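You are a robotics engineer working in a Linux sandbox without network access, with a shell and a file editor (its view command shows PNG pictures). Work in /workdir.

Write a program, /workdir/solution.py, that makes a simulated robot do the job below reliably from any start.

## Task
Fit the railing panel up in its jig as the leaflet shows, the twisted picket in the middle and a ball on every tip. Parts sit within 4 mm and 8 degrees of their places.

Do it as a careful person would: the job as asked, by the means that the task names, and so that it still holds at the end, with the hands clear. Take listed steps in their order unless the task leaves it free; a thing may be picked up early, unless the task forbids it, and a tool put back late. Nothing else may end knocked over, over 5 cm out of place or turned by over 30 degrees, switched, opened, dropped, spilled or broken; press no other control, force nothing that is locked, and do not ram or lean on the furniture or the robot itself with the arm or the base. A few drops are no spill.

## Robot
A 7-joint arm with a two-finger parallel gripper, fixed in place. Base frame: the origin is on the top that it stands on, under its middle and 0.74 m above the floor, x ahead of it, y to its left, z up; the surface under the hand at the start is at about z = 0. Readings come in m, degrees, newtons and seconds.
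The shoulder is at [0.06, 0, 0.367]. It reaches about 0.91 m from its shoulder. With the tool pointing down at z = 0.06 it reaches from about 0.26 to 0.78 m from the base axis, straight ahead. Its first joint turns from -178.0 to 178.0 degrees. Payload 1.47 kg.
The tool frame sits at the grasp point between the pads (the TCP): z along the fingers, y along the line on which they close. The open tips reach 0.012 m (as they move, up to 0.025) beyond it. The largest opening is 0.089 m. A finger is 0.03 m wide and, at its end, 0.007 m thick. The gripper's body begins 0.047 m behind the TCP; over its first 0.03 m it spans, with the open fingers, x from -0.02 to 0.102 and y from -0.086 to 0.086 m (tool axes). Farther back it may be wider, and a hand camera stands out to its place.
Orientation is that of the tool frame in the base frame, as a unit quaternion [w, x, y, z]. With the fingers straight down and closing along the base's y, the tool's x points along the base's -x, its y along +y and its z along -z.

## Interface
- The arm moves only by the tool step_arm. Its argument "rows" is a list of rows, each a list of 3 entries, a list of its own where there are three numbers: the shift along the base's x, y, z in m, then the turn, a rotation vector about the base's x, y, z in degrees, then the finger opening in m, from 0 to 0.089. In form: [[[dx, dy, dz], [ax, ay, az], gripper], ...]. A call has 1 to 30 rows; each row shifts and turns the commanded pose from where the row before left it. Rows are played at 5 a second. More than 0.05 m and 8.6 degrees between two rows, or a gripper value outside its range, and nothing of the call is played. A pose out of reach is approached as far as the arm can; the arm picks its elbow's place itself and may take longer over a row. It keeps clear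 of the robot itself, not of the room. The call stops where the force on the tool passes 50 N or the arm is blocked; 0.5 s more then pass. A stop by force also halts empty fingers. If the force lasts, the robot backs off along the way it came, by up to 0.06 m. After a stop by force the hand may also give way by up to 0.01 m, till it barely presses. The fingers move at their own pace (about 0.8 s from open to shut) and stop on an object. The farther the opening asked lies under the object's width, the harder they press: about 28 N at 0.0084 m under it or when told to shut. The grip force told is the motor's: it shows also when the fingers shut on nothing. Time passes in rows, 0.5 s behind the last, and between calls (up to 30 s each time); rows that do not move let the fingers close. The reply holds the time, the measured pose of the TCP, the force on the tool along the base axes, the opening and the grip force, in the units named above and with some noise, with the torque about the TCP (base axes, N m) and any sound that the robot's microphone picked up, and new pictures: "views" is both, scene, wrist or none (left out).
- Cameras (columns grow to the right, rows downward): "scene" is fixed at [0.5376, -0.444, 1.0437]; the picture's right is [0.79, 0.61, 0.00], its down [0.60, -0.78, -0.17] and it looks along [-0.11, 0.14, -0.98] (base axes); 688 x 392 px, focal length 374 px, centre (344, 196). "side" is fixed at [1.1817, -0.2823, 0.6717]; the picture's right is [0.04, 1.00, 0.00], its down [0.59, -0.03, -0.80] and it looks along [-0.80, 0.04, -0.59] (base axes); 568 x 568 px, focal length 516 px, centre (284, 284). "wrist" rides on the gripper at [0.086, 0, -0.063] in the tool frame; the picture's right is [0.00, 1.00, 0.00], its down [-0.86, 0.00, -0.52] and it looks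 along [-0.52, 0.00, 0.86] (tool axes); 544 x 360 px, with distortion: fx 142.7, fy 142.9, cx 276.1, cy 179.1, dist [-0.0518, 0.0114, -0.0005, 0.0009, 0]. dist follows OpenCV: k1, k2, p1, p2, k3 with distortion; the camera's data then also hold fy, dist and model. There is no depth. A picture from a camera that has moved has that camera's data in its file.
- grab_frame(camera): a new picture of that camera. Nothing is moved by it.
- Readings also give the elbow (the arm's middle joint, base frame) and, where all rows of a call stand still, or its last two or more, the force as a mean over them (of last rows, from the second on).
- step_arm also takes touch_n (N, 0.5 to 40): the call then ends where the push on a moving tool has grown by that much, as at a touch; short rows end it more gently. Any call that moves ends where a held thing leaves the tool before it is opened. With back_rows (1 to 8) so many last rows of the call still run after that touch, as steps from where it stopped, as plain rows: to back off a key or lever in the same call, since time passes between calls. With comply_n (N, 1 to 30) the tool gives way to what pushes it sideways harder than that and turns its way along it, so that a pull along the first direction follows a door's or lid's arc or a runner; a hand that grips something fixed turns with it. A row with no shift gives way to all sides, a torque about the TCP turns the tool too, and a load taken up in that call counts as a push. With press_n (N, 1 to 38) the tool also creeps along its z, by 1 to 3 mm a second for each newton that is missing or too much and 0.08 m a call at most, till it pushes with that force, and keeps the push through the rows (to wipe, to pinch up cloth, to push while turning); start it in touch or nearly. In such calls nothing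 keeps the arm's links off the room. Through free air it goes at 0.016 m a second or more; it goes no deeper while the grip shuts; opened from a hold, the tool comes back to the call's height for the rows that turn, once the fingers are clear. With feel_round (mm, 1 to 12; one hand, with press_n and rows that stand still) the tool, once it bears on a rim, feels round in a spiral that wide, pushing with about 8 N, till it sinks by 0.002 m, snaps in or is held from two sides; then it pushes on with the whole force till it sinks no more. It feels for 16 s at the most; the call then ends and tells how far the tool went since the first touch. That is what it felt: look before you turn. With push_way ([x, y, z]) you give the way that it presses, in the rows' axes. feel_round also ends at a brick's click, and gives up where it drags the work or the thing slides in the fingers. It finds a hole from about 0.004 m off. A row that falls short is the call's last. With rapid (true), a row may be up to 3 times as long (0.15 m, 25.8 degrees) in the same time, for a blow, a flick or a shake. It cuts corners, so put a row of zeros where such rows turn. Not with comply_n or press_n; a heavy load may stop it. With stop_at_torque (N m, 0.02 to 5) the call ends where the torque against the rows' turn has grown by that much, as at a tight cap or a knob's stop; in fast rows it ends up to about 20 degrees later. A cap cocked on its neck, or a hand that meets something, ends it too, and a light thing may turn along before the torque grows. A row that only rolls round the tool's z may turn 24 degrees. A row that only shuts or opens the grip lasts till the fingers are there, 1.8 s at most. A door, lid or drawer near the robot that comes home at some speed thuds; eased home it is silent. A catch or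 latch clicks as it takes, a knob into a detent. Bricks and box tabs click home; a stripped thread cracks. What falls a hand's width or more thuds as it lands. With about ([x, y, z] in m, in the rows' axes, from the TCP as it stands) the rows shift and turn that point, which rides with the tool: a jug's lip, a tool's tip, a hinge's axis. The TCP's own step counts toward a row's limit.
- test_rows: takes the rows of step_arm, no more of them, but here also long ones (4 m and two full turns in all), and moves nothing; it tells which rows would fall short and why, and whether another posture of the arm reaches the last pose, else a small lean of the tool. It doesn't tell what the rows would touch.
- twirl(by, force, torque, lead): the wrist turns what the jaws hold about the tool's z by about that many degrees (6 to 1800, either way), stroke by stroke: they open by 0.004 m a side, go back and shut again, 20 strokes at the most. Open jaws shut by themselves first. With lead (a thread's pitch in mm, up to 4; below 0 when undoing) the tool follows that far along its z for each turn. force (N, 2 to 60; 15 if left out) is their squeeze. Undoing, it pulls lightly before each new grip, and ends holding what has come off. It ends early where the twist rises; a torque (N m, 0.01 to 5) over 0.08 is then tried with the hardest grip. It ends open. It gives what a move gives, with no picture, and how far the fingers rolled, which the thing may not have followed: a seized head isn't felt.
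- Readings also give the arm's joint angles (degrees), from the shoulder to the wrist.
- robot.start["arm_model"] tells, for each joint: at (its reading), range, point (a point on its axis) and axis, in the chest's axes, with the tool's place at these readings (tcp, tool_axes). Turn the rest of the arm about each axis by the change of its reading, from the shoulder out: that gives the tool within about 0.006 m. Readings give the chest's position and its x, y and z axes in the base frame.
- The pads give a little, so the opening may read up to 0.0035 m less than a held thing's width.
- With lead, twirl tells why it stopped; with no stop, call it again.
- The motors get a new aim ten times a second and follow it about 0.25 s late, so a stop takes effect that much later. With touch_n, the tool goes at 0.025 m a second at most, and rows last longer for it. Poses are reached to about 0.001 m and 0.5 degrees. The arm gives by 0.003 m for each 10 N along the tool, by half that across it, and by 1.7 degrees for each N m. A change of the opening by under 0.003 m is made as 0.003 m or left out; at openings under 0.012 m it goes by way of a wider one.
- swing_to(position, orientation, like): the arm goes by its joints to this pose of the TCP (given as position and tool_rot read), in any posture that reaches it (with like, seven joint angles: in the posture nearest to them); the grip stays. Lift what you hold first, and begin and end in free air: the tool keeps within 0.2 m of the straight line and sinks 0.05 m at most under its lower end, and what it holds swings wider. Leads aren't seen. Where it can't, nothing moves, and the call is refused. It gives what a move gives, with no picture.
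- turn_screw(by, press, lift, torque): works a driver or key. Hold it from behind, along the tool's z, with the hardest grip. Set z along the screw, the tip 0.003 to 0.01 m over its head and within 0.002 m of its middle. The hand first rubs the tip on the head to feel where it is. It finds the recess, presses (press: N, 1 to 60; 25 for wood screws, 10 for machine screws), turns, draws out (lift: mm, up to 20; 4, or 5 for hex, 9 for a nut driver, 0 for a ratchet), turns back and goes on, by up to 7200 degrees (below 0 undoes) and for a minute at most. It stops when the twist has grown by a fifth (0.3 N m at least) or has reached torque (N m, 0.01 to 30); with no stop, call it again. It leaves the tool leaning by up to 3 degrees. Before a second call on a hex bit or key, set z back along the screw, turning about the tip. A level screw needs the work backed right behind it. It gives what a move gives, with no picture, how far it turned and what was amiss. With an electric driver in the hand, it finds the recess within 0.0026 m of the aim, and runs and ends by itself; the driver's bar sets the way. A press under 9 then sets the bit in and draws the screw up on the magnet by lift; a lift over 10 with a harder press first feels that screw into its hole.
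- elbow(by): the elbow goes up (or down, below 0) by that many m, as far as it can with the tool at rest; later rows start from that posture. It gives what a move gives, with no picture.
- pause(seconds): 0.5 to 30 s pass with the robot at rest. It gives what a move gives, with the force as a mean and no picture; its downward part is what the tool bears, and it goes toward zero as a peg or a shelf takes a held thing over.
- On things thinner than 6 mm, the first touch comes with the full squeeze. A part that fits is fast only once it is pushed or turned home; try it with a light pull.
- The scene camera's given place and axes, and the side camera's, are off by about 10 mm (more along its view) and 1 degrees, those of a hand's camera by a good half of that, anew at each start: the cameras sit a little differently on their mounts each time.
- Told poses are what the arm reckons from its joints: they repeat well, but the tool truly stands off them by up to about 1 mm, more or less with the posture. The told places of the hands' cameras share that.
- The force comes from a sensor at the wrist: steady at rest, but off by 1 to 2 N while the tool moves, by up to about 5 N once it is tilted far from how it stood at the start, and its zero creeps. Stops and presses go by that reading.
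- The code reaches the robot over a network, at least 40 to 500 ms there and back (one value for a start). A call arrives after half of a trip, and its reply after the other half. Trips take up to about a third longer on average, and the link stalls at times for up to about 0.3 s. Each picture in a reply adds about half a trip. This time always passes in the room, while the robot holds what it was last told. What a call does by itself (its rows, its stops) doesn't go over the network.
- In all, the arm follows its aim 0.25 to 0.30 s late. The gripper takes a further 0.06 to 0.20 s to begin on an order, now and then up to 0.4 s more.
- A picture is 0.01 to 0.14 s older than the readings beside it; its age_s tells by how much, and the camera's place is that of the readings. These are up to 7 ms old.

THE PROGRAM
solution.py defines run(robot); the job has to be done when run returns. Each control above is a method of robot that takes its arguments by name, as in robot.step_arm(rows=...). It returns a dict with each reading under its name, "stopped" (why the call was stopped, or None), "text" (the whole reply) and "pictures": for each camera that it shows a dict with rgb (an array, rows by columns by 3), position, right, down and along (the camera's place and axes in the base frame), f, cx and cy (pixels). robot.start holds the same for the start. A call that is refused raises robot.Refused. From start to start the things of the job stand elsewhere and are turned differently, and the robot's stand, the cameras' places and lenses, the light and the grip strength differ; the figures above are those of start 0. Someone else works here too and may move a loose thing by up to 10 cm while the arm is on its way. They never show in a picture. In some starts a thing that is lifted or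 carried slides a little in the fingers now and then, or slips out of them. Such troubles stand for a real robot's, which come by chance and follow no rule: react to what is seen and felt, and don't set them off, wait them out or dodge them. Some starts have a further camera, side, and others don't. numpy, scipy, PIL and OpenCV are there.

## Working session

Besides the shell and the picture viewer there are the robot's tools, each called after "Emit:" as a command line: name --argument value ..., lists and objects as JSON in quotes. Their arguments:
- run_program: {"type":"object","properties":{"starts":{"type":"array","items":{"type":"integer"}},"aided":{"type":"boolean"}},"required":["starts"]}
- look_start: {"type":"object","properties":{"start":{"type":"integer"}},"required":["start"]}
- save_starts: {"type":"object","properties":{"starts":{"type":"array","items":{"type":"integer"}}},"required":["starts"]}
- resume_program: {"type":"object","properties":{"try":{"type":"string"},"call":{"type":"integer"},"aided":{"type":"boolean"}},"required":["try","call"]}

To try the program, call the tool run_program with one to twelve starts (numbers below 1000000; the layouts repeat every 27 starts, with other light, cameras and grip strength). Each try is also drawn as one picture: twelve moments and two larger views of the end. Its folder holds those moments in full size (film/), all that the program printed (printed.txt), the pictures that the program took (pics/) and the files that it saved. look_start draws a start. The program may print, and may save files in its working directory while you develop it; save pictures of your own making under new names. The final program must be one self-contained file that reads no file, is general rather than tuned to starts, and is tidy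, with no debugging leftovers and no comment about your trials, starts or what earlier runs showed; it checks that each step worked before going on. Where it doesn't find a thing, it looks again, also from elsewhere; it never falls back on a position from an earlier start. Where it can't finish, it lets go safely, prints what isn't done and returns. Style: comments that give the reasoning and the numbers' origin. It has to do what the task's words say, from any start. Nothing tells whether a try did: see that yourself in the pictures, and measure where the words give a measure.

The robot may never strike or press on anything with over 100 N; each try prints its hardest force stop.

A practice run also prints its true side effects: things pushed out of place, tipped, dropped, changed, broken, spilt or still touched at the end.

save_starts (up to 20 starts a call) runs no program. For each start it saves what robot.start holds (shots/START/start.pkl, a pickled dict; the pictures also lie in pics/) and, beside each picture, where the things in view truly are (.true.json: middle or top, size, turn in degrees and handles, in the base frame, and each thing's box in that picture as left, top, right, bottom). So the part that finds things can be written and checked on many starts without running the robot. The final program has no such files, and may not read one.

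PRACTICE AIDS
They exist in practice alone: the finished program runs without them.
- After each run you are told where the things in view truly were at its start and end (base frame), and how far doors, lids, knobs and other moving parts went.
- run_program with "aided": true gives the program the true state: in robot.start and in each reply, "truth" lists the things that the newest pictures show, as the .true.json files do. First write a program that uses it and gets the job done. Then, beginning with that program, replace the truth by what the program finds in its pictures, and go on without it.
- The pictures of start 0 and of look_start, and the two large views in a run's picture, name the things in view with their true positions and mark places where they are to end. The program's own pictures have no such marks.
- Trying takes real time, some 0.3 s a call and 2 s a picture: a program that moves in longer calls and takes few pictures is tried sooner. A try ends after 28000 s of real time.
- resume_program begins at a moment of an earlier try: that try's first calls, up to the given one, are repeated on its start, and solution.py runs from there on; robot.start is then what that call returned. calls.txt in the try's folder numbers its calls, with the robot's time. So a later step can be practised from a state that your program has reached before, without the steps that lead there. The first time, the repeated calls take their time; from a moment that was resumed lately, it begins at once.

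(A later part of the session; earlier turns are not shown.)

```bash
cd /workdir; cat dev/src/38_room.py
```

```text
# --------------------------------------------------------------------------------------------
# Keeping clear
# --------------------------------------------------------------------------------------------

# Spheres along the forearm: how far back from the wrist, and how far it bows out to the right there.
FOREARM = ((0, -0.01), (0, 0.02), (0.05, 0), (0.05, 0.04), (0.1, 0.02), (0.1, 0.065), (0.15, 0.065), (0.2, 0.05),
           (0.25, 0.02), (0.3, 0))
RAKE = 0.07  # how far a hemmed-in thing is drawn out: the hand's half width


@lru_cache(maxsize=None)
def hand_spheres(opening):
    """The hand as spheres in the tool's frame: x, y, z, radius, and the room to leave round each.

    The sizes are the data sheet's; the fingers' linkage draws in as they shut.
    """
    inner, tip = opening / 2, tip_reach(opening)
    spheres = []
    for side in (-1, 1):
        spheres += [(x, side * (inner + r), tip - back, r, 0.004) for x in (-0.01, 0, 0.01)
                    for back, r in ((0.005, 0.004), (0.015, 0.005), (0.027, 0.006))]
        spheres += [(0, side * (inner + 0.008), tip - 0.045, 0.014, 0.008),
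                    (0, side * (0.7 * inner + 0.035), -0.066, 0.02, 0.01)]
    spheres += [(x, y, -0.063, 0.017, 0.01) for x in (0.03, 0.06, 0.086) for y in (-0.015, 0.015)]
    spheres += [(0.06, 0, -0.11, 0.03, 0.01)] + [(0, 0, z, 0.043, 0.015) for z in (-0.11, -0.15, -0.19, -0.23, -0.27)]
    return np.array(spheres)


class Room:
    """The free space over the table."""

    LEVELS = np.arange(0.005, 0.275, 0.005)

    def __init__(self, arm, survey, heights):
        self.arm, self.survey = arm, survey
        # For each level, how far it is across the table to something that rises so high.
        self.across = np.array([distance_to(heights > level - 0.003).astype(np.float16) for level in self.LEVELS])

    def clearance(self, points):
        over = np.maximum(points[..., 2, None] - self.LEVELS, 0)
        return np.hypot(np.moveaxis(self.survey.under(self.across, points), 0, -1), over).min(-1)

    def ease(self, postures, opening, held=None, landing=False):
        """For each posture of the arm: 1 or more with room to spare, 0 at a touch, -9 out of reach."""
        joints, axes, tcp, tool = self.arm.chain(postures)
        spheres = np.array([hand_spheres(width) for width in np.broadcast_to(opening, len(tcp)).round(3)])
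        if held:
            spheres = np.hstack([spheres, [[(*point, 0.002, 0.01) for point in held.points[::3]]] * len(tcp)])
        forearm = np.stack([joints[:, 4] - back * axes[:, 4] - bow * axes[:, 5] for back, bow in FOREARM], 1)
        centres = np.hstack([tcp[:, None] + spheres[..., :3] @ tool.transpose(0, 2, 1), forearm])
        radii, margins = np.vstack([spheres[0, :, 3:], [(0.044, 0.02)] * len(FOREARM)]).T
        # Only the finger tips may come down to the table, and only to take or leave something.
        above = np.where((radii < 0.01) & landing, np.inf, centres[..., 2])
        leeway = self.arm.leeway(postures)
        return np.min([
            ((np.minimum(self.clearance(centres), above) - radii) / margins).min(1),
            np.where(leeway > 0, leeway / 7, -9),
            # A wall stands 0.5 m to the jig's left, and a pole 0.2 m behind the shoulder.
            (0.43 - self.survey.jig.inv()(centres)[..., 1].max(1)) / 0.03,
            (np.sum((joints[:, 3] - joints[:, 1]) * np.cross(axes[:, 1], EZ), 1) + 0.14) / 0.04], 0)

    def ease_along(self, paths, opening):
        """The least ease on each of some short paths of the tool, which have equally many poses."""
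        postures, ease = None, np.inf
        for poses in zip(*paths):
            postures = self.arm.postures(poses, postures)
            ease = np.minimum(ease, self.ease(postures, opening, landing=True))
        return ease

    def route(self, goal, held):
        """Up, across and down, no higher than needed, since a part that slips falls that far.

        Returns the two upper corners and the posture at the second.
        """
        arm, routes, last = self.arm, [], self.arm.postures([goal])[0]
        for z in np.arange(max(arm.aim.p[2], goal.p[2]), max(arm.aim.p[2], 0.38) + 0.001, 0.02):
            first, second = arm.drawn_in(arm.aim.at(z), arm.angles), arm.drawn_in(goal.at(z), last)
            up = arm.postures(between(arm.aim, first, 0.01, 6), arm.angles)
            down = arm.postures(between(second, goal, 0.01, 6), last)
            ease = self.ease(np.vstack([up, np.linspace(up[-1], down[0], 60), down]), arm.opening, held)
            # The two ends are given; the route has to be no worse than they are.
            routes.append((ease.min() - min(ease[0], ease[-1], 1), first, second, down[0]))
            if routes[-1][0] > -0.05:
                break
        return max(routes, key=lambda route: route[0])[1:]

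    def ways_to_rake(self, thing):
        """Directions in which a thing can be drawn towards open table within reach, the most promising first."""
        line = thing.line(15)

        def merit(way):
            end = (line + RAKE * way) * [1, 1, 0]
            blocked = np.mean(self.clearance(np.array([line + k * RAKE * way for k in (0.3, 0.65, 1)])) < 0.001)
            too_far = max(np.linalg.norm(end.mean(0)) - 0.78, 0)
            return np.minimum(self.clearance(end), 0.08).mean() - 0.3 * blocked - 2 * too_far

        ways = [turn(EZ, heading(thing.axis) + angle) @ EX
                for angle in range(0, 360, 30 if thing.kind in FITTINGS else 90)]
        return sorted((way for way in ways if merit(way) > merit(0 * way) + 0.005), key=merit, reverse=True)[:4]


def top_grip(thing, R, gap=0.0015):
    """The tool's pose to take a thing with those tool axes, the finger tips that far over its underside.

    A leaning hand takes it towards the low edge of the pads, which are 30 mm wide.
    """
    points = thing.points
    underside = points[np.linalg.norm((points - thing.middle)[:, :2], axis=1) < 0.03, 2].min()
    pose = Pose(thing.middle + 0.009 * R[2, 0] * R[:, 0], R)
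    if thing.kind in FITTINGS and abs(thing.axis @ R[:, 1]) > 0.8:  # end to end
        across = (points - thing.middle) @ R[:, 1]
        pose = pose.moved((across.min() + across.max()) / 2 * R[:, 1])
    lowest = pose([[x, 0, tip_reach(thing.kind.width)] for x in (-0.015, 0.015)])[:, 2].min()
    return pose.moved(R[:, 2] * max(underside + gap - lowest, 0) / R[2, 2])


def grips(thing):
    """Ways to take a thing from above, as (cost, tool pose). Cheap: no lean, camera facing the base."""
    leans, on_end = (0, 8, 16, 22, 28, 35, 42), thing.on_end
    if thing.kind in BARS and on_end:
        # By the upper 50 mm, the camera facing along the jig, clear of the rack's other bars.
        # The twisted picket is taken above its twist, on whose ridges the pads would not square it.
        spot = thing.pose([0, 0, 0.074 if thing.kind is TWISTED else 0.066])
        return [(lean, Pose(spot, hand(heading(thing.pose.R[:, 0]), lean))) for lean in leans]
    shifts = [0] if thing.kind in FITTINGS else [0, -0.03, 0.03]
    # What is thick enough can be taken with one finger over the jig.
    gaps = [0.0015] if thing.kind in (FLAT, PLAIN, TWISTED) else [0.0015, JIG_TOP + 0.0025]
    if thing.on_edge:  # It will be tipped over, one finger under it.
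        gaps = [0.015]
    offsets = [0]
    if thing.kind in FITTINGS:  # One that has fallen may be taken end to end, and a sphere askew.
        offsets = range(0, 180, 15) if on_end else [0, 90] if thing.kind is SHOE else [0, 90, -15, 15, -30, 30]
    options = []
    for offset, side, lean, shift, gap in product(offsets, (0, 180), leans + (-20,), shifts, gaps):
        yaw = offset + side + heading(thing.middle if on_end else thing.axis)
        facing = abs(wrap(yaw - heading(thing.middle) - 180))
        cost = abs(lean) + 0.1 * facing + 1000 * (abs(shift) + gap - gaps[0]) + 0.3 * abs(offset) * (not on_end)
        if facing < 160 or not on_end:
            options.append((cost, top_grip(thing, hand(yaw, lean), gap).moved(shift * thing.axis)))
    return options


def rakes(thing, way):
    """Where to set the shut fingers down to draw a thing that way: behind it, or else on top of it."""
    points, options = thing.points - thing.middle, []
    behind = np.max(points @ -way) + 0.004
    if thing.kind in FITTINGS:  # It is pushed low down, so that it slides and does not topple.
        places = [(0, behind, 0.012 - thing.middle[2]), (0, 0, points[:, 2].max())]
    else:
        top = np.max(points @ np.cross(thing.axis, unit(np.cross(EZ, thing.axis))))
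        places = product((0, -0.04, 0.04, -0.07, 0.07), [0, behind] if abs(way @ thing.axis) < 0.5 else [0], [top])
    for (shift, back, height), yaw, lean in product(places, range(0, 360, 90), (0, -20, 20, 35, 50)):
        R = hand(heading(way) + yaw, lean)
        # The corner of the tips that is lowest, or else foremost.
        corner = min((R @ [x, y, tip_reach(0)] for x in (-0.015, 0.015) for y in (-0.007, 0.007)),
                     key=lambda corner: corner @ (EZ - 0.01 * way))
        spot = thing.middle + shift * thing.axis + height * EZ - back * way
        options.append((0.5 * abs(lean) + 400 * abs(shift) + 25 * (not back), Pose(spot - corner, R)))
    return options


def slanted_grips(thing):
    """Ways to take a fallen thing so that it can be turned on end.

    The quarter turn is split as 55 and -35 degrees of lean: more of either meets the table.
    """
    axis = thing.pose.R[:, 2]
    if axis[2] < -0.8:  # a shoe on its head
        return [(0.1 * abs(offset), top_grip(thing, hand(heading(thing.middle) + 180 + offset, 50)))
                for offset in range(-120, 121, 30)]
    if thing.kind in BARS:  # either end may become the top
        return [(0, top_grip(thing, hand(heading(end * axis), 55)).moved(0.068 * end * axis)) for end in (-1, 1)]
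    return [(0, top_grip(thing, hand(heading(axis), 55)))]


def way_out(thing, pose):
    """The tool's path as it lifts a thing that it took at that pose.

    A bar that is taken by one end would swing in the pads: it is reared with its foot on the table.
    """
    if thing.kind not in BARS or pose.R[2, 2] < -0.65:
        return [pose, pose.moved(0.04 * retreat(thing, pose))]
    up = thing.axis * np.sign(thing.axis @ (pose.p - thing.middle))
    foot = thing.middle - 0.09 * up
    turns = [turn(unit(np.cross(up, EZ)), angle) for angle in np.linspace(0, np.degrees(np.arccos(up[2])), 10)]
    path = [Pose(pose.p, R @ pose.R).at((foot + R @ (pose.p - foot))[2]) for R in turns]
    return path + [path[-1].moved(0.04 * EZ)]


def grip_width(thing, R):
    """How wide a thing is between the jaws of a tool with those axes."""
    if thing.kind in RAILS or abs(thing.axis @ R[:, 1]) > 0.8:
        return np.ptp(thing.points @ R[:, 1])
    return thing.kind.width


def open_width(thing, R):
    """Room to spare on each side: 6 mm beside the rails, which may lie close, and 8 mm or more elsewhere."""
    return grip_width(thing, R) + (0.012 if thing.kind in RAILS else 0.02 if thing.kind in BARS else 0.016)


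def retreat(thing, pose):
    """The way back from a grip: along the fingers, but straight up from the rack."""
    return EZ if thing.kind in BARS and thing.upright else -pose.R[:, 2]


def squared(held):
    """A thing in the tool's frame once the jaws have centred it and squared it to the pads."""
    kind, R = held.kind, held.pose.R
    # Friction holds a rail that is rolled by over 13 degrees as it is, and so a fitting taken end to end.
    if abs(R[1, 2]) < (0.22 if kind in RAILS else 0.8):
        z = unit(R[:, 2] * [1, 0, 1])
        R = np.column_stack([np.cross(EY, z), EY, z])
    pose = Pose(held.middle - R @ kind.solids[0].middle, R)
    across = Thing(kind, pose).points[:, 1]
    return Thing(kind, pose.moved(-(across.min() + across.max()) / 2 * EY))


def turned_on_edge(held):
    """A rail in the tool's frame once it has rolled on until its faces lie against the pads."""
    x, z = unit(held.axis * [1, 0, 1]), np.copysign(1, held.pose.R[1, 2]) * EY
    sunk = 0.01 * abs(held.pose.R[2, 2])  # Its low edge swings down: the arm feels it 8 mm lower after 50 degrees.
    return Thing(held.kind, Pose(held.middle * [1, 0, 1] + sunk * EZ, np.column_stack([x, np.cross(z, x), z])))


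def upright_lean(held):
    """The lean of the hand that brings the held thing upright."""
    x, _, z = hand(0) @ held.pose.R[:, 2]
    return -np.degrees(np.arctan2(x, z))


def can_stand(held):
    """The hand can lean from -39 to 47 degrees; a shoe is squat, and drops on its foot from 40 degrees off."""
    return abs(held.pose.R[1, 2]) < 0.2 and (-55 if held.kind is SHOE else -39) < upright_lean(held) < 47


def can_fit(held):
    """A fitting is turned on its tip, which a hand that leans far cannot do between its neighbours."""
    return can_stand(held) and (held.kind not in FITTINGS or -8 < upright_lean(held) < 25)


def setting_axes(held):
    """Tool axes at yaw 0 for setting the held thing down: on end if the hand can lean that far."""
    if held.kind in RAILS:  # On its narrow side the tube tips over from 34 degrees on.
        x, _, z = hand(0) @ held.axis
        return turn(EX, 44 if abs(held.pose.R[1, 2]) > 0.8 else 0) @ hand(0, np.degrees(np.arctan(z / x)))
    if abs(held.pose.R[1, 2]) > 0.8:
        return hand(0)
    lean = upright_lean(held)
    if not can_stand(held):
        lean -= np.sign(lean) * (80 if held.kind is LARGE else 90)
    # A shoe is so low that the camera would meet the table at more than -15 degrees.
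    return hand(0, max(lean, -15) if held.kind is SHOE else lean)


def tumbled(thing):
    """A thing as it comes to rest once it is let go: a rail falls flat, and a shoe on its foot or its side."""
    kind, spot, axis = thing.kind, thing.middle * [1, 1, 0], thing.axis
    if kind in RAILS:  # It pivots on its lowest edge.
        (_, half_width, half_height), (_, rise, level) = kind.solids[0].half, thing.pose.R[2]
        uphill = np.sign(rise) * unit(thing.pose.R[:, 1] * [1, 1, 0])
        shift = half_width * (1 - abs(level)) + half_height * abs(rise)
        return resting(kind, spot + shift * uphill, turn(EZ, heading(axis)))
    if kind is not SHOE:
        return thing
    if axis[2] > 0.7:  # It pivots on the edge of its flange.
        return resting(kind, spot - 0.015 * axis * [1, 1, 0], np.eye(3))
    return resting(kind, spot, lying(kind, heading(-axis)))
```

```bash
cd /workdir; sed -n 1,330p dev/src/40_job.py
```

```text
# --------------------------------------------------------------------------------------------
# The job
# --------------------------------------------------------------------------------------------

# The leaflet's steps: a part and its hole, counted from the middle and away from the robot.
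# Large balls come before their small neighbours stand in the way of the fingers.
STEPS = ((TUBE, 0), (POST, 2), (POST, -2), (PLAIN, -1), (TWISTED, 0), (PLAIN, 1), (SHOE, 1), (SHOE, -1),
         (FLAT, 0), (LARGE, -2), (LARGE, 2), (SMALL, -1), (SMALL, 0), (SMALL, 1))
FITTED_AT = {TUBE: 0.018, FLAT: 0.172, SHOE: TUBE_TOP, LARGE: FLAT_TOP, SMALL: FLAT_TOP,
             **dict.fromkeys(BARS, 0.098)}

# Where to look from: the TCP along, across and over the jig's middle, then yaw and lean.
FIRST_LOOK = (-0.03, 0, 0.28, 180, 20)
JIG_LOOKS = ((0, -0.055, 0.09, 270), (0.06, 0, 0.08, 180), (0, 0.055, 0.09, 90), (-0.06, 0, 0.08, 0))
TABLE_LOOKS = ((0, -0.04, 0.28, 180, 20), (0.17, 0.08, 0.28, 180, 25), (0.17, -0.12, 0.28, 180, 25),
               (0.24, 0.06, 0.28, 90, 20), (-0.04, 0.02, 0.28, 90, 20))
RACK_LOOKS = ((-0.2, -0.03, 0.26, 180), (-0.2, -0.06, 0.26, 135), (-0.19, -0.03, 0.26, 0))
PLACE_LOOKS = ((0, 0.27, 90), (0.04, 0.28, 90), (-0.07, 0.25, 90, -15))  # level with a hole
# Each look round is shifted against the one before, so that what was hidden shows.
LOOK_SHIFTS = ((0, 0, 0), (0.04, -0.04, 0.02), (-0.02, 0.03, 0))

# Spots to try, in steps along and across the jig, when a part does not go in where it was aimed.
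PECKS = ((0, 0), (1, 0), (-1, 0), (0, 1), (0, -1), (2, 0), (-2, 0))


class Job:
    def __init__(self, robot):
        self.robot, self.arm = robot, Arm(robot)
        self.eye = Eye(self.arm.pose, robot.start["pictures"]["wrist"])
        self.jig = self.jig_views = self.survey = self.clutter = self.first_clutter = None
        self.fitted, self.loose = set(), []  # steps that are done; things still to be fitted
        self.held = None  # the thing in the jaws, with its pose in the tool's frame
        self.way_back = []  # that thing's poses on its way back to where it was taken
        self.laid = None  # the thing that was last set down
        self.spots_used = []  # where things were set down since a part was last fitted
        self.under_way = None  # the step that has been begun and is not yet seen to be done
        self.failures = []  # things, and grips on them, that came to nothing
        self.look_shifts = cycle(LOOK_SHIFTS)

    @property
    def open_steps(self):
        return [step for step in STEPS if step not in self.fitted]

    def in_panel(self, kind, hole):
        return Thing(kind, self.jig @ Pose([PITCH * hole, 0, FITTED_AT[kind]]))

    def panel(self, steps):
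        return [Thing(JIG, self.jig), *(self.in_panel(*step) for step in steps)]

    def on_jig(self, thing):
        return Thing(JIG, self.jig).meets(thing.middle * [1, 1, 0])

    def room(self, without=None, steps=None):
        """The free space with those steps done; by default, as things stand."""
        things = self.panel(steps or self.fitted) + [thing for thing in self.loose if thing is not without]
        return Room(self.arm, self.survey, np.maximum(self.clutter, self.survey.heights(things)))

    def over_jig(self, u, v, z, yaw, lean=0):
        return self.jig @ Pose([u, v, z], hand(yaw, lean))

    # ---- Looking ---------------------------------------------------------------------------

    def view(self):
        return View(self.eye, self.arm.reply["pictures"]["wrist"], self.arm.pose.p, self.arm.width)

    def look(self, *goals):
        self.arm.travel(*goals, rest=2, views="wrist")
        return self.view()

    def look_from(self, places, shift=(0, 0, 0)):
        """Views from places over the jig, with nothing in the way between them."""
        views = []
        for place in places:
            self.arm.swing(self.arm.drawn_in(self.over_jig(*place).moved(shift)))
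            views.append(self.look())
        return views

    def find_jig(self):
        """Look where the fixed cameras show a blue plate, then all round; calibrate on the plate."""
        fixed = [Picture(picture) for name, picture in self.robot.start["pictures"].items() if name != "wrist"]
        hints = sorted((plate for picture in fixed for plate in blue_plates(picture)), key=lambda plate: plate[0])
        spots = [pose.p for misfit, pose in hints if misfit < 0.15]
        spots += [turn(EZ, heading(self.arm.pose.p) + angle) @ [0.45, 0, 0] for angle in (0, 40, -40, 80, -80)]
        self.arm.opening = 0.089  # Wide open, the fingers hide the least.
        for spot in spots:
            self.arm.rise(0.42)
            self.arm.swing(Pose(spot, hand(heading(spot) + 180)).at(0.4), stride=360)
            plates = blue_plates(self.look())
            if not plates or plates[0][0] > 0.1:
                continue
            self.jig = plates[0][1]
            views = self.jig_views = self.look_from([FIRST_LOOK])
            self.eye.wood = wood_colour(views[0], self.jig)
            self.jig = min(blue_plates(views[0]) + plates[:1], key=lambda plate: plate[0])[1]
            self.arm.swing(self.over_jig(*JIG_LOOKS[0]).at(0.2))
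            views += self.look_from(JIG_LOOKS)
            self.jig, support = calibrate(views, self.jig)
            if support > 0.5:
                return
        raise Mishap("the jig was not found")

    def failures_on(self, thing):
        return sum(alike(failed.kind) is alike(thing.kind) and np.linalg.norm(failed.middle - thing.middle) < 0.02
                   for failed, _ in self.failures)

    def look_round(self, credit=0.0):
        """Find all the parts that are not yet fitted, and what else is in the way.

        `credit` is added to the scores: what is accepted on credit is still checked from close by.
        """
        self.arm.opening = 0.089
        self.arm.rise(0.28)  # over all that stands on the table
        views = self.look_from(TABLE_LOOKS + RACK_LOOKS, self.jig.R @ next(self.look_shifts))
        first = self.first_clutter is None
        if first:  # Views from afar settle the plate's direction best.
            self.jig = calibrate(self.jig_views + views[:len(TABLE_LOOKS)], self.jig)[0]
            self.jig_views.clear()
        survey = self.survey = Survey(views, self.jig)
        wanted = Counter(alike(kind) for kind, _ in self.open_steps)
        panel, before, self.loose = self.panel(self.fitted), self.loose, []

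        def add(found):
            for thing in found:
                # What stood there at the first look and was no part then is less likely to be one now.
                old = 0 if first else np.mean(survey.under(self.first_clutter, thing.points) > 0)
                thing.score += credit - 0.03 * self.failures_on(thing) - 0.15 * old
            chosen = select(found, wanted, self.loose + panel[1:])
            wanted.subtract(alike(thing.kind) for thing in chosen)
            self.loose += chosen

        # While both rails are loose, one may have been taken for the other: they are told apart anew.
        add([survey.still_there(thing, panel + before) for thing in before if self.fitted or thing.kind not in RAILS])
        # Bars stand in their rack, 6 mm up; one that was dropped may have landed on end near the jig.
        for some, middle in ((views[-4:], (-0.26, 0, 0.006)), (views[:len(TABLE_LOOKS)], (0, 0, 0))):
            if wanted[POST] + wanted[PLAIN]:
                add(Survey(some, self.jig).standing_bars(self.jig(middle), panel + self.loose))
        pickets = {bar: twistedness(views[-4:-1], bar) for bar in self.loose if bar.kind is PLAIN and bar.on_end}
        # Plain pickets reach 0.03, the twisted one 0.075 or more.
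        if max(pickets.values(), default=0) > 0.04 and all(thing.kind is not TWISTED for thing in panel + self.loose):
            max(pickets, key=pickets.get).kind = TWISTED
        for kinds in (RAILS, BARS):
            kinds = [kind for kind in kinds if wanted[alike(kind)]]
            if kinds:
                add(survey.long_parts(kinds, panel + self.loose))
        add([thing for kind in FITTINGS if wanted[kind] for thing in survey.fittings(kind, panel + self.loose)])
        for kind in (LARGE, SMALL):
            if wanted[kind] and (FLAT, 0) in self.fitted:
                add(survey.on_rail(kind, self.in_panel(FLAT, 0), panel + self.loose))
        clutter = survey.clutter(panel + self.loose)
        self.clutter = np.maximum(clutter, survey.racks(panel + self.loose))
        if first:
            self.first_clutter = clutter

    def inspect(self, step):
        """Look at a step's place and note whether its part is in. Returns the part if it is perched there."""
        (kind, hole), thing, views = step, self.in_panel(*step), []
        others = [bar for bar in self.panel(self.fitted - {step}) if bar.kind in BARS and kind not in RAILS
                  and not bar.meets(thing.pose.at(0.1).p)]
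        self.arm.opening = 0.06
        self.fitted.add(step)
        for place in PLACE_LOOKS:
            self.cruise(self.over_jig(PITCH * hole, *place))
            views.append(self.look())
            if is_in_place(views[-1], thing, others):
                return None
        self.fitted.discard(step)
        return perched(views, thing, others)

    def find(self, kind):
        """A loose part of that kind. Of the pickets, the one nearest the base, as the rest hem it in.

        A bar that stands free beside the jig comes first, or the next one would knock it over.
        """
        for credit in (None, 0, 0.08, 0.16):
            if credit is not None:
                self.look_round(credit)
            found = [thing for thing in self.loose if alike(thing.kind) is alike(kind)]
            free = [bar for bar in found if kind in BARS and bar.on_end and self.jig.inv()(bar.middle)[0] > -0.2]
            if self.laid in found:
                return self.laid
            if found:
                return min(free or found, key=lambda thing: np.hypot(*thing.middle[:2]))
        return None

    # ---- Taking and leaving ----------------------------------------------------------------

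    def cruise(self, goal):
        first, second, posture = self.room().route(goal, self.held)
        self.arm.travel(first)
        self.arm.swing(second, posture)
        if np.linalg.norm(second.p - goal.p) > MM:
            self.arm.travel(goal)

    def rank(self, thing, options, room, way=None):
        """Grips, or rakes that go that way, with their costs, the cheapest first. A touch costs 100."""
        costs, poses = zip(*options)
        paths = [[pose.moved(back * retreat(thing, pose)) for back in (0.12, 0.06)]
                 + (way_out(thing, pose)[::3] if way is None else [pose, pose.moved(RAKE * way)]) for pose in poses]
        openings = [open_width(thing, pose.R) if way is None else 0 for pose in poses]
        costs = costs + 100 * np.maximum(1 - room.ease_along(paths, openings), 0)
        for _, failed in self.failures:  # The fingers come down in the same place when the hand is turned round.
            costs += [40 * (np.linalg.norm(pose.p - failed.p) < 0.02
                            and np.abs(np.diag(pose.R.T @ failed.R)[1:]).min() > 0.9) for pose in poses]
        return sorted(zip(costs, poses), key=lambda option: option[0])

    def choose_grip(self, thing):
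        """A slanted grip for a fallen thing if there is room for one, or else one from above, with its cost.

        A bar is first laid out by its middle, where the jaws can tell whether it is twisted.
        """
        room = self.room(without=thing)
        if not thing.upright and (thing.kind in FITTINGS or thing.kind in BARS and thing is self.laid):
            cost, pose = self.rank(thing, slanted_grips(thing), room)[0]
            if cost < 30:
                return cost, pose
        cost, pose = self.rank(thing, grips(thing), room)[0]
        return (cost, pose) if cost < 200 else (np.inf, None)

    def track(self, view, thing, pose, whole=True):
        """Check in a close view that the thing is still there, and correct the tool's pose to suit."""
        others = [other for other in self.loose if other.distance(thing.middle) < 0.1]
        seen = fit_closely(view, thing, others)
        turned = seen.on_edge != thing.on_edge
        if whole and (turned or thing.kind in FITTINGS):
            # From close by the true posture fits better by 0.2 or more, and a wrong one by 0.12 at the most.
            rival = seen if turned else other_posture(view, seen, others)
            if rival.score > (0.6 if turned else max(seen.score + 0.18, LEAST_SCORE[thing.kind])):
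                self.loose.append(rival)
                self.failures[-1] = (thing, Pose())  # The grip is not to blame.
                raise Misjudged(f"the {thing.kind.name} rests otherwise than it seemed")
        # A rail's holes show only with the bright table behind them.
        shifted = thing.kind in RAILS and seen.upright and not self.on_jig(seen) and holes_match([view], seen) < 0.35
        # Between the fingers a silver ball scores as little as 0.3; bare table scores under 0.1.
        if turned or shifted or seen.score < 0.22 or np.linalg.norm(seen.middle - thing.middle) > 0.012:
            raise Mishap(f"the {thing.kind.name} is not where it was")
        if thing.kind in BARS and thing.upright:  # Seen end on, it is placed worse than from afar.
            return thing, pose
        spin = turn(EZ, 0 if thing.on_end else heading(seen.axis) - heading(thing.axis))
        return seen, top_grip(seen, spin @ pose.R).moved(spin @ (pose.p - top_grip(thing, pose.R).p))

    def approach(self, thing, pose):
        """Go to 40 mm short of a pose at a thing, looking on the way, since someone may move it."""
        self.failures.append((thing, pose))
        self.cruise(pose.moved(0.12 * retreat(thing, pose)))
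        self.loose.remove(thing)
        for distance in (0.12, 0.06):
            thing, pose = self.track(self.look(pose.moved(distance * retreat(thing, pose))), thing, pose)
        self.arm.settle(pose.moved(0.04 * retreat(thing, pose)))
        return thing, pose

    def rake(self, thing):
        """Draw a thing out to where the jaws fit round it. Returns False if there is no way to."""
        if thing.kind in RAILS and self.on_jig(thing):  # It would be forced against the lugs or the tips.
            return False
        arm, room = self.arm, self.room(without=thing)
        options = [(cost + 20 * i, pose, way) for i, way in enumerate(room.ways_to_rake(thing))
                   for cost, pose in self.rank(thing, rakes(thing, way), room, way)[:1] if cost < 130]
        if not options:
            return False
        _, pose, way = min(options, key=lambda option: option[0])
        arm.opening = 0.06  # Shut fingers would hide it.
        thing, pose = self.approach(thing, pose)
        arm.jaws(0)
        arm.feel(pose.p + 0.003 * EZ - arm.aim.p, 4, step=4 * MM) or arm.feel(-0.02 * EZ, 3)
        arm.go(arm.aim.moved(RAKE * way), step=4 * MM, press_n=7, push_way=[0, 0, -1])
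        arm.aim = arm.pose
        arm.travel(arm.aim.moved(0.05 * retreat(thing, pose)), step=0.015)
        self.look_round()
        return True

    def fetch(self, thing, pose):
        """Take a thing up with the tool at about that pose."""
        arm, known = self.arm, thing is self.laid
        arm.opening = open_width(thing, pose.R)
        thing, pose = self.approach(thing, pose)
        arm.feel(-0.04 * retreat(thing, pose), 5, step=4 * MM, rest=2, views="wrist")
        if np.linalg.norm(arm.pose.p - pose.p) > 0.005:
            raise Mishap(f"the fingers met something beside the {thing.kind.name}")
        if np.linalg.norm(self.track(self.view(), thing, pose, whole=False)[1].p - arm.pose.p) > 0.006:
            raise Mishap(f"the {thing.kind.name} is not between the fingers")
        # 8.4 mm under the width gives the full squeeze. A bar may slide on to its thinner end,
        # and a rail that lies askew may turn on edge.
        arm.jaws(grip_width(thing, pose.R) - 0.012 if thing.kind in FITTINGS else 0)
        self.held, path = self.identify(thing, known), way_out(thing, arm.aim)
        self.way_back = [pose @ self.held.pose for pose in path[::-1]]
        self.failures = [(failed, grip) for failed, grip in self.failures if failed.distance(thing.middle) > 0.02]
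        arm.follow(path[1:-1])
        arm.travel(path[-1], step=0.012)
        self.check_hold()
        self.note_turning()

    def identify(self, thing, known):
        """What the jaws hold, going by its width, with its pose in the tool's frame."""
        width, kind, grip = self.arm.width, thing.kind, self.arm.pose.inv() @ thing.pose
        # The twist is 16 mm wide. In the rack the pads may end above it, so there the pictures count, too.
        if alike(kind) is PLAIN and not (known or kind is TWISTED and thing.on_end):
            kind = TWISTED if width > 0.0135 else PLAIN
        if kind in BARS and grip.R[2, 2] > 0:  # The end nearer the hand becomes the top.
            grip = grip @ Pose(R=turn(EY, 180))
        held = squared(Thing(kind, grip))
        # A shoe may be caught by its neck, the twisted picket by its plain end and a leaning rail on edge.
        most = 0.02 if kind in RAILS and not thing.upright else {SHOE: 0.009, TWISTED: 0.005}.get(kind, 0.0035)
        if not self.arm.holds or not -0.003 < grip_width(held, np.eye(3)) - width < most:
            raise Mishap(f"the jaws closed to {width / MM:.0f} mm, which is no {kind.name}")
        return held

    def check_hold(self):
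        if not self.arm.holds:
            raise Mishap(f"the {self.held.kind.name} slipped out")

    def note_turning(self):
        """A rail that was caught askew may turn on edge in the jaws at any time. Returns True if it now has."""
        held = self.held
        if held.kind not in RAILS or self.arm.width > held.kind.width - 0.005 or abs(held.pose.R[1, 2]) > 0.999:
            return False
        self.held = turned_on_edge(held)
        self.way_back = [pose @ held.pose.inv() @ self.held.pose for pose in self.way_back]
        return True

    def measure(self):
        """Update where the held thing sits. Returns False if the picture does not bear it out.

        Between the pads it can sink, and swing about the jaws' line; along that line they keep it centred.
        """
        view = self.look()
        self.check_hold()
        # A bar is seen nearly end on, which tells nothing of how far it has sunk; a rail's edges tell little.
        sinking = 3 if self.held.kind in FITTINGS else 1 if self.held.kind in RAILS else 0.5
```

```bash
cd /workdir; sed -n 330,620p dev/src/40_job.py; cat dev/opt.py dev/debug.py dev/res.py
```

```text
        sinking = 3 if self.held.kind in FITTINGS else 1 if self.held.kind in RAILS else 0.5
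        seen = refine_held(view, self.held, (1.5, 0.5, sinking, 0.3, 3, 0.5))
        if seen.score > 0.45:
            self.held.pose = seen.pose.moved((self.held.middle - seen.middle) * EY)
        return seen.score > 0.45

    def release(self):
        arm = self.arm
        arm.jaws(arm.width + 0.014)
        self.held = None
        # Upwards in the plane of the pads: a rolled hand would else lift what leans on its lower finger.
        across = arm.aim.R[:, 1]
        arm.travel(arm.drawn_in(arm.aim.moved(0.06 * (EZ - across[2] * across)), arm.angles), step=0.015)

    def is_handy(self, thing, room):
        """Whether a thing can be taken, in that room, in a way that gets it nearer to being fitted."""
        fallen = not thing.upright and thing.kind not in RAILS
        options = [option for option in (slanted_grips if fallen else grips)(thing) if option[0] < 20]
        return self.rank(thing, options, room)[0][0] < 20

    def set_down(self, avoid=None):
        """Leave the held thing on the nearest bare spot from which it will be handy, well off `avoid`."""
        arm, survey, kind, grip = self.arm, self.survey, self.held.kind, self.held.pose
        waits = kind in (FLAT, *FITTINGS)  # It may have to wait for the bars, which travel in lanes beside the jig.
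        now, later = self.room(), self.room(steps=STEPS if waits else None)
        spots = [spot for spot in survey.grid[::10, ::10][now.across[0][::10, ::10] > 0.03]
                 if not waits or max(np.abs(self.jig.inv()(spot)[:2]) - [0.23, 0.095]) > 0]
        # A spot that led nowhere may have something in the way that the pictures do not show.
        spots = [spot for spot in spots if (not avoid or avoid.distance(spot) > 0.12)
                 and all(np.linalg.norm(spot - used) > 0.03 for used in self.spots_used)]
        # The arm works best up to 0.62 m from its base.
        here = arm.aim(self.held.middle) * [1, 1, 0]
        here *= min(1, 0.62 / np.linalg.norm(here))
        spots.sort(key=lambda spot: np.linalg.norm(spot - here))
        axes = [self.jig.R @ turn(EZ, yaw) @ setting_axes(self.held) for yaw in range(0, 360, 30)]
        axes.sort(key=lambda R: np.linalg.norm(rotvec(R @ arm.aim.R.T)))
        for spot, R in product(spots[:250], axes):
            thing = resting(kind, spot, R @ grip.R)
            pose, thing = thing.pose @ grip.inv(), tumbled(thing)
            if (now.clearance(thing.points * [1, 1, 0]).min() > (0.025 if kind in FITTINGS else 0.012)
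                    and now.ease_along([[pose.moved(z * EZ) for z in (0.04, 0, 0.06)]], arm.width + 0.014) >= 1
                    and self.is_handy(thing, later)):
                break
        else:
            raise Mishap(f"there is no room to set the {kind.name} down")
        self.cruise(pose.moved(0.04 * EZ))
        self.check_hold()
        if self.note_turning():
            self.set_down(avoid)
            return
        self.spots_used.append(spot)
        arm.travel(pose.moved(0.012 * EZ))
        arm.feel(-0.02 * EZ, 3)
        self.check_hold()
        if arm.pose.p[2] > pose.p[2] + 0.009:
            raise Mishap(f"something is in the way of the {kind.name}")
        self.release()
        self.laid = thing
        self.loose.append(thing)

    def recover(self):
        """After a mishap: put back what is still held, and back away with open jaws."""
        arm = self.arm
        if self.held and arm.holds:
            arm.go(arm.aim.moved(0.03 * EZ), step=0.01)
            path = [pose @ self.held.pose.inv() for pose in self.way_back]
            self.cruise(path[0])
            arm.follow(path[1:-1])
            arm.go(path[-1], step=0.004, pace=4, touch_n=6)
        if arm.holds:
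            arm.jaws(arm.width + 0.014)
        self.held = None
        arm.go(arm.drawn_in(arm.aim.moved(-0.05 * arm.aim.R[:, 2]), arm.angles), step=0.015)

    # ---- Fitting ---------------------------------------------------------------------------

    def holding(self, position, yaw):
        """The tool's pose that holds the part upright at that place, turned so against the jig."""
        return Pose(position, self.jig.R @ turn(EZ, yaw)) @ self.held.pose.inv()

    def insert(self, goal, yaw, step, slack):
        """Lower a rail or bar to its place; it is in if it comes within `slack` of the full depth.

        It starts 28 mm up, for 20 mm of engagement and room for what it may have sunk in the jaws.
        """
        arm, home = self.arm, self.holding(goal, yaw)
        for peck in PECKS:
            above = home.moved(self.jig.R @ [*(step * np.array(peck)), 0.028])
            arm.settle(above)
            arm.feel(-0.036 * EZ, 8)
            self.check_hold()
            if arm.pose.p[2] < home.p[2] + slack:
                return True
            arm.travel(arm.aim.at(above.p[2]), step=0.01)
        return False

    def fit_rail(self, goal, _):
        # A rail fits either way round: it keeps the way that is nearer.
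        yaw = 180 * round(heading(self.jig.R.T @ self.arm.aim.R @ self.held.axis) / 180)
        self.cruise(self.holding(goal + 0.04 * EZ, yaw))
        measured = self.measure()
        # The jig leaves the tube about 1 mm of play; the tips' tapers leave the flat rail more.
        fitted = self.insert(goal, yaw, *((1.2 * MM, 0.006) if self.held.kind is TUBE else (1.5 * MM, 0.009)))
        if not (fitted or measured):
            raise Mishap(f"the {self.held.kind.name} sits badly in the jaws")
        return fitted

    def fit_bar(self, goal, attempt):
        # A bar that was reared has the camera down beside it, and the wrist far out to that side.
        arm, yaws = self.arm, (0, 90, 270, 180)
        paths = [[self.holding(goal + z * EZ, yaw) for z in (0.07, 0)] for yaw in yaws]
        yaw = yaws[np.argmax(np.minimum(self.room().ease_along(paths, arm.width + 0.014), 1))]
        # Its foot shows well only against bare wood: look at it in a lane beside the jig.
        side = {90: 1, 270: -1}.get(yaw, np.sign(self.jig.inv()(arm.aim.p)[1]) * (-1) ** attempt)
        self.cruise(self.holding(goal + self.jig.R @ [0, 0.06 * side, 0.07], yaw))
        self.measure()
        # It may have sunk by up to the 45 mm that the pads overlap it: feel that on the tube, beside the hole.
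        beside = self.jig.R @ [-0.014 if self.jig.inv()(goal)[0] > 0.01 else 0.014, 0, TUBE_TOP - JIG_TOP]
        on_tube = self.holding(goal + beside, yaw)
        arm.travel(on_tube.moved(0.05 * EZ))
        touched = arm.feel(-0.06 * EZ, 3, step=2.5 * MM)
        self.check_hold()
        if not touched:
            raise Mishap("the tube rail is not under the bar")
        sunk = arm.pose.p[2] - on_tube.p[2]
        arm.travel(arm.aim.moved(0.012 * EZ), step=0.01)
        if sunk > 0.005:  # Then the picture was read wrongly, too.
            self.held.pose = self.held.pose @ Pose(-sunk * EZ)
            return False
        return self.insert(goal, yaw, 2.5 * MM, 0.009)

    def fit_round(self, goal, _):
        """Put a shoe or ball on a tip. Its hole is square: turn it under a light push until it drops."""
        arm, tip = self.arm, Pose(goal).at(TIP).p
        self.cruise(self.holding(tip + 0.065 * EZ, 30))
        self.measure()
        on_tip = self.holding(tip, 30)
        # A shoe is led down until the hand's body, 47 mm behind the TCP, is 3 mm over the tips; it slides the rest.
        lowest = TIP + 0.003 - min((on_tip.R @ [x, 0, -0.047])[2] for x in (-0.02, 0.102))
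        for peck in PECKS[:5]:
            above = on_tip.moved(self.jig.R @ [*(2 * MM * np.array(peck)), 0.006])
            arm.settle(above)
            arm.feel(-0.018 * EZ, 2)
            # Askew, it sinks 2 to 3 mm on the taper; in line, a ball sinks 12 mm and a shoe on and on.
            for _ in range(3):
                left = 110 - rotvec(arm.pose.R @ on_tip.R.T)[2]
                if left < 10:
                    break
                if arm.pose.p[2] > on_tip.p[2] - 0.006 and any(
                        arm.twist(self.held.pose.p, left / 2) for _ in range(2)):
                    arm.twist(self.held.pose.p, -4)
                arm.feel((lowest - arm.aim.p[2]) * EZ, 7)
                self.check_hold()
                if arm.pose.p[2] < on_tip.p[2] - 0.008:
                    return True
            arm.travel(arm.aim.at(above.p[2] + 0.004), step=0.01)
        return False

    def fit(self):
        """Fit the held part at the first open step of its kind, measuring it anew after each failure."""
        kind = self.held.kind
        step = next((step for step in self.open_steps if step[0] is kind), None)
        if not step:
            raise Mishap(f"no {kind.name} is wanted")
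        self.under_way = step
        how = self.fit_rail if kind in RAILS else self.fit_bar if kind in BARS else self.fit_round
        if not any(how(self.in_panel(*step).pose.p, attempt) for attempt in range(4)):
            raise Mishap(f"the {kind.name} does not go in")
        self.fitted.add(step)
        self.spots_used.clear()
        self.release()
        self.confirm(step)

    def confirm(self, step):
        self.under_way = step
        self.inspect(step)
        if step not in self.fitted:
            raise Mishap(f"the {step[0].name} is not in its place")
        self.under_way = None

    def clear_round(self, thing):
        """Move away the nearest part that hems a thing in. Returns False if there is none to move."""
        for other in sorted(self.loose, key=lambda other: thing.distance(other.middle)):
            if other is not thing and other.kind in FITTINGS and thing.distance(other.middle) < 0.1:
                cost, pose = self.choose_grip(other)
                if cost < 100:
                    self.fetch(other, pose)
                    self.set_down(avoid=thing)
                    return True
        return False

    def advance(self):
        """Handle one part. Returns False if the part that is due cannot be found."""
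        kind, awkward = self.open_steps[0][0], []
        if len(self.fitted) == 1:
            # Standing bars will be in the arm's way: set right what leans or lies, and fetch far fittings nearer.
            awkward = [thing for thing in self.loose if thing.kind in (FLAT, *FITTINGS) and not thing.upright
                       or thing.kind in FITTINGS and not self.is_handy(thing, self.room(thing, STEPS))]
        thing = min(awkward, key=lambda thing: np.hypot(*thing.middle[:2])) if awkward else self.find(kind)
        if not thing:
            return False
        cost, pose = self.choose_grip(thing)
        if cost + 40 * self.failures_on(thing) > 110 and not (thing.kind in BARS and thing.on_end):
            remedies = (self.clear_round, self.rake) if thing.kind in FITTINGS else (self.rake, self.clear_round)
            if any(remedy(thing) for remedy in remedies):
                return True
        if not pose:
            self.failures.append((thing, Pose()))
            self.loose.remove(thing)
            raise Mishap(f"the {thing.kind.name} is out of reach")
        self.fetch(thing, pose)
        if awkward or not can_fit(self.held):
            self.set_down()
        else:
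            self.fit()
        return True

    def feels_home(self, rail):
        """Press a rail down between its outer holes, and feel its height: caught on an edge, it looks much the same."""
        arm, level = self.arm, rail.points[:, 2].max() + tip_reach(0)
        arm.jaws(0)
        for along in (-1.5 * PITCH, 1.5 * PITCH):
            above = self.over_jig(along, 0, 0, 270).at(level + 0.03)
            self.cruise(above)
            arm.feel(-0.035 * EZ, 6)
            proud = arm.pose.p[2] - level
            arm.travel(above)
            if proud > 0.0035:  # The table's height and the arm's reckoning are each good to 1 mm.
                return False
        return True

    def take_stock(self):
        """After a mishap. A part that fell over its place may have gone in, or be perched there."""
        self.recover()
        step = self.under_way
        self.laid = step and self.inspect(step)
        if step in self.fitted and step[0] in RAILS and not self.feels_home(self.in_panel(*step)):
            self.fitted.remove(step)
            self.laid = self.in_panel(*step)
        if step in self.fitted:
            self.under_way = None
        self.look_round()
        if self.laid and not any(thing.kind is self.laid.kind and thing.distance(self.laid.middle) < 0.02
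                                 for thing in self.loose):
            self.loose.append(self.laid)

    def build(self):
        self.find_jig()
        self.look_round()
        troubled, mishaps = False, Counter()
        # The panel takes 14 parts; the rest of the rounds are for moving parts and for mishaps.
        for _ in range(60):
            try:
                if troubled:
                    self.take_stock()
                troubled = False
                if not self.open_steps:
                    # The balls only sit on their tips: see that none has been brushed off since.
                    for step in STEPS[-5:]:
                        self.confirm(step)
                    return
                if not self.advance():
                    return
            except Mishap as mishap:
                mishaps[len(self.fitted)] += 1
                if mishaps[len(self.fitted)] > 12:  # More tries at one part would only push things about.
                    raise
                print("Trying again:", mishap)
                troubled = troubled or not isinstance(mishap, Misjudged)

    def withdraw(self):
        """Put back what is held, if that can be done, and take the hand clear."""
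        for move in (self.recover, lambda: self.arm.rise(0.36)):
            try:
                move()
            except (Mishap, self.robot.Refused) as trouble:
                print("While withdrawing:", trouble)


def run(robot):
    job = Job(robot)
    try:
        job.build()
    except (Mishap, robot.Refused) as trouble:
        print("Stopped:", trouble)
    job.withdraw()
    if job.open_steps:
        print("Not fitted:", ", ".join(kind.name for kind, _ in job.open_steps))
    else:
        print("The panel is fitted up.")
DROP = 0.0


# ---- development only ----
import pickle, sys, time
np.set_printoptions(suppress=True, linewidth=170, precision=1)
JOINTS = open('joints.txt', 'w'); LEAF = []; LOG = []; CALLS = [0]; OUT = open('dbg.txt', 'w'); DROP = globals().get('DROP', 0); RESUME = globals().get('RESUME')
_KINDS = {'tube': TUBE, 'flat': FLAT, 'post': POST, 'plain': PLAIN, 'twisted': TWISTED, 'shoe': SHOE, 'large': LARGE, 'small': SMALL}
_print = print
def print(*a): _print(*a, file=OUT, flush=True); a[0].startswith('Trying') or _print(*a)
def _things(r):
    t = r.get('truth'); return (t['things'] if isinstance(t, dict) else t) or []
def _true(r, kind, p):
    ts = [t for t in _things(r) if any(k in t['name'] and alike(K) is alike(kind) for k, K in _KINDS.items())]
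    return min(ts, key=lambda t: np.linalg.norm(np.array(t['centre']) - p)) if ts else None
def _centre(t):
    return t.pose([0, 0, {SHOE: .0115, LARGE: .026, SMALL: .0205}.get(t.kind, 0)])
def _err(r, t):
    tr = _true(r, t.kind, _centre(t))
    return '' if not tr else 'err%s tilt %s' % ((_centre(t) - tr['centre']) * 1000, tr['tilt'])
def _p(*a): _print('[c%d v%d]' % (CALLS[0], len(LOG) - 1), *a, file=OUT, flush=True)
def _d(t): return '%s%s%s %.2f' % (t.kind.name[:5], str(np.round(t.middle * 1000).astype(int)).replace('  ', ' '), '' if t.upright else '(z%.2f h%.0f)' % (t.pose.R[2, 2], heading(t.axis)), t.score)
def _pose(p): return '%s y%.0f l%.0f' % (np.round(p.p * 1000).astype(int), (heading(p.R[:, 1]) - 90) % 360, np.degrees(np.arcsin(p.R[2, 0]))) if p else None
def _pack(t): return t and (t.kind.name, t.pose.p, t.pose.R)
class _Robot:
    def __init__(s, r): s.r = r; s.start = r.start; s.Refused = r.Refused
    def __getattr__(s, n):
        def f(**k):
            CALLS[0] += 1; r = getattr(s.r, n)(**k)
            if n == 'test_rows':
                return r
            _print(CALLS[0], n, '%.1f' % r['time'], np.round(np.array(r['position']) * 1000).astype(int), np.round(r['joint angles']).astype(int), np.round(np.array(r['joint angles']) - k['like']).astype(int) if 'like' in k else '', 'g%.1f' % (r['grip_width'] * 1000), 'F', np.array(r['wrist_force']), file=JOINTS, flush=True)
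            for t in _things(r):
                if 'leaflet' in t['name']:
                    c = np.array(t['centre']) * 1000
                    if not LEAF or np.abs(c - LEAF[-1]).max() > 0.9: LEAF.append(c); _p('LEAFLET', c, t['yaw'])
            for l in r['text'].split('\n'):
                if (':' not in l or 'heard' in l or 'sound' in l) and l.strip(): _p('TEXT', n, l[:200])
            if r['stopped'] and 'touch_n' not in k and 'stop_at_torque' not in k: _p('STOP', n, r['stopped'][:100])
            return r
        return f
_iip = is_in_place
def is_in_place(view, thing, others):
    lean = 0.7 * (thing.kind in BARS); seen = refine([view], thing, [1.5, 1.5, 1, lean, lean, 0], (3, 2, 1.5), others=others); ok = _iip(view, thing, others)
    _p('   inplace' if ok else '   NOT IN PLACE', '%.2f' % seen.score, thing.kind.name, (seen.middle - thing.middle) * 1000); return ok
_Job = Job
class Job(_Job):
    def __init__(s, robot):
        if RESUME:
            robot.start.update({k: v for k, v in RESUME['start'].items() if k not in robot.start})
            robot.start['pictures'] = robot.step_arm(rows=[[[0, 0, 0], [0, 0, 0], min(robot.start['grip_width'], .089)]], views='wrist')['pictures']
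        super().__init__(_Robot(robot)); global JOB; JOB = s
        s.rng = np.random.default_rng(int(robot.start['pictures']['wrist']['rgb'].sum()) + int(DROP * 1000)); s.dropped = set()
    def view(s):
        r = s.arm.reply; f = sys._getframe(1)
        while f.f_code.co_name in ('look', '<listcomp>', 'look_from'): f = f.f_back
        LOG.append(dict(tag=f.f_code.co_name, pic=r['pictures']['wrist'], p=s.arm.pose.p, R=s.arm.pose.R, g=s.arm.width, truth=_things(r), q=r['joint angles'], elbow=r['elbow'], call=CALLS[0],
                        held=_pack(s.held), fitted=[(k.name, h) for k, h in s.fitted], loose=[_pack(t) for t in s.loose]))
        s.last = r
        return super().view()
    def find_jig(s):
        if RESUME:
            R = RESUME; s.jig = Pose(*R['jig']); s.eye.mount = Pose(*R['mount']); s.eye.wood = np.array(R['wood'], np.float32); s.first_clutter = np.zeros((400, 510))
            s.fitted = {st for st in STEPS if [st[0].name, st[1]] in R['fitted']}; s.arm.first_pose = Pose(*R['first'])
            s.arm.go(s.arm.aim.moved(-0.05 * s.arm.aim.R[:, 2]), step=0.015); return
        super().find_jig(); _p('jig', s.jig.p * 1000, '%.2f' % heading(s.jig.R[:, 0]), 'mount', (s.eye.mount.p - s.eye.told.p) * 1000)
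    def look_round(s, *a):
        t0 = time.process_time(); old = list(s.loose); super().look_round(*a)
        _p('ROUND %.0fs' % (time.process_time() - t0), 'kept %d of %d;' % (sum(t in s.loose for t in old), len(old)), 'missing %d;' % (len(s.open_steps) - len(s.loose)), '; '.join(_d(t) for t in s.loose if t not in old))
        seen = {}
        for l in LOG[-8:]: seen.update({(t['name'], tuple(t['centre'])): t for t in l['truth']})
        for t in seen.values():
            if any(k in t['name'] for k in _KINDS) and min([np.linalg.norm(_centre(x) - t['centre']) for x in s.loose + s.panel(s.fitted)]) > .006: _p('   UNSEEN', t['name'], t['centre'], t['yaw'], t['tilt'])
    def choose_grip(s, t):
        c, p = super().choose_grip(t); _p('FETCH t=%.0f' % s.arm.reply['time'], _d(t), 'cost %.0f' % c, _pose(p)); return c, p
    def approach(s, t, p):
        if sys._getframe(1).f_code.co_name == 'rake': _p('RAKE', _pose(p))
        return super().approach(t, p)
    def track(s, view, thing, pose, whole=True):
        seen = fit_closely(view, thing, [other for other in s.loose if other.distance(thing.middle) < 0.1]); LOG[-1]['thing'] = _pack(thing)
        _p('   track %.2f' % seen.score, 'holes %.2f roll %.0f' % (holes_match([view], seen), np.degrees(np.arcsin(.9999 * seen.pose.R[2, 1]))) if thing.kind in RAILS else '', 'd', (seen.middle - thing.middle) * 1000, _err(s.last, seen))
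        return super().track(view, thing, pose, whole)
    def identify(s, t, k):
        _p('   width %.1f' % (s.arm.width * 1000)); return super().identify(t, k)
    def look(s, *g):
        s.lv = super().look(*g); return s.lv
    def measure(s):
        h0 = Thing(s.held.kind, s.held.pose); g0 = h0.pose; ok = super().measure(); view = s.lv; g = s.held.pose; sup = refine_held(view, h0, (1.5, 0.5, 3 if h0.kind in FITTINGS else 1 if h0.kind in RAILS else 0.5, 0.3, 3, 0.5)).score
        _p('   held %.2f' % sup, 'd', (g.p - g0.p) * 1000, rotvec(g.R @ g0.R.T), _err(s.last, Thing(s.held.kind, view.tool @ g))); return ok
    def cruise(s, goal):
        if s.held and sys._getframe(1).f_code.co_name.startswith('fit') and s.held.kind not in s.dropped and s.rng.random() < DROP:
            s.dropped.add(s.held.kind); a, b, q = s.room().route(goal, s.held); s.arm.travel(a); q = s.arm.angles + s.rng.random() * (q - s.arm.angles)
            s.arm.swing(Pose(*[x[0] for x in s.arm.chain(q[None])[2:]]), q); s.arm.jaws(s.arm.width + .012); _p('DROP', s.held.kind.name, _pose(s.arm.pose)); raise Mishap('test drop')
        super().cruise(goal)
    def confirm(s, step):
        if globals().get('RESEAT') and step[0] in RAILS and ('re', step[0]) not in s.dropped:
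            s.dropped.add(('re', step[0])); raise Mishap('test reseat')
        super().confirm(step)
    def feels_home(s, rail):
        f = s.arm.feel
        def feel(*a, **k):
            r = f(*a, **k); _p('   PROUD %.1f' % ((s.arm.pose.p[2] - rail.points[:, 2].max() - tip_reach(0)) * 1000), r); return r
        s.arm.feel = feel
        try: return super().feels_home(rail)
        finally: s.arm.feel = f
    def insert(s, goal, yaw, step, slack):
        k = s.held.kind; n = s.__dict__.setdefault('perches', Counter())
        if n[k] < globals().get('PERCH', {}).get(k.name, 0):
            n[k] += 1; off = np.array([*s.rng.normal(0, [.004, .003]), .028]); off[0] += .012 * (k in BARS) * s.rng.choice([-1, 1])
            s.arm.settle(s.holding(goal, yaw).moved(s.jig.R @ off)); s.arm.jaws(s.arm.width + .012); _p('PERCH', k.name, off * 1000); raise Mishap('test perch')
        return super().insert(goal, yaw, step, slack)
    def set_down(s, avoid=None):
        t0 = time.process_time(); super().set_down(avoid); _p('LAID %.0fs' % (time.process_time() - t0), _d(s.laid))
    def check_hold(s):
        who = sys._getframe(1)
        if who.f_code.co_name in ('insert', 'fit_round', 'set_down', 'fit_bar'):
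            l = who.f_locals; ref = l.get('home') or l.get('on_tip') or l.get('on_tube') or l.get('pose')
            _p('   %s' % who.f_code.co_name, l.get('peck', ''), 'dz %.1f' % ((s.arm.pose.p[2] - ref.p[2]) * 1000), _pose(s.arm.pose))
        super().check_hold()
_run = run
def run(robot):
    try: _run(robot)
    finally:
        _p('END t=%.0f cpu=%.0f' % (JOB.arm.reply['time'], time.process_time()))
        pickle.dump(LOG, open('log.pkl', 'wb')); a = JOB.arm
        if JOB.jig: pickle.dump(dict(jig=(JOB.jig.p, JOB.jig.R), mount=(JOB.eye.mount.p, JOB.eye.mount.R), wood=JOB.eye.wood, first=(a.first_pose.p, a.first_pose.R),
                                     start={k: robot.start[k] for k in ('arm_model', 'chest position')}), open('cal.pkl', 'wb'))
# res.py RUN CALL [extra python] : build solution.py to go on from that call
import sys,pickle,os,numpy as np
run,call=sys.argv[1],int(sys.argv[2]); L=pickle.load(open(f'/workdir/runs/{run}/log.pkl','rb')); c=pickle.load(open(f'/workdir/runs/{run}/cal.pkl','rb'))
l=[x for x in L if x['call']>=call and x['tag']!='inspect'][0]
def plain(x):
    if isinstance(x,dict): return {k:plain(v) for k,v in x.items()}
    if isinstance(x,(list,tuple)): return [plain(v) for v in x]
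    return x.tolist() if hasattr(x,'tolist') else x
c['fitted']=l['fitted']; print(c['fitted'])
open('/tmp/res_opt.py','w').write('RESUME = %r\n%s\n'%(plain(c),'\n'.join(sys.argv[3:])))
os.system('/workdir/dev/mk.sh /tmp/res_opt.py dev/debug.py')
```

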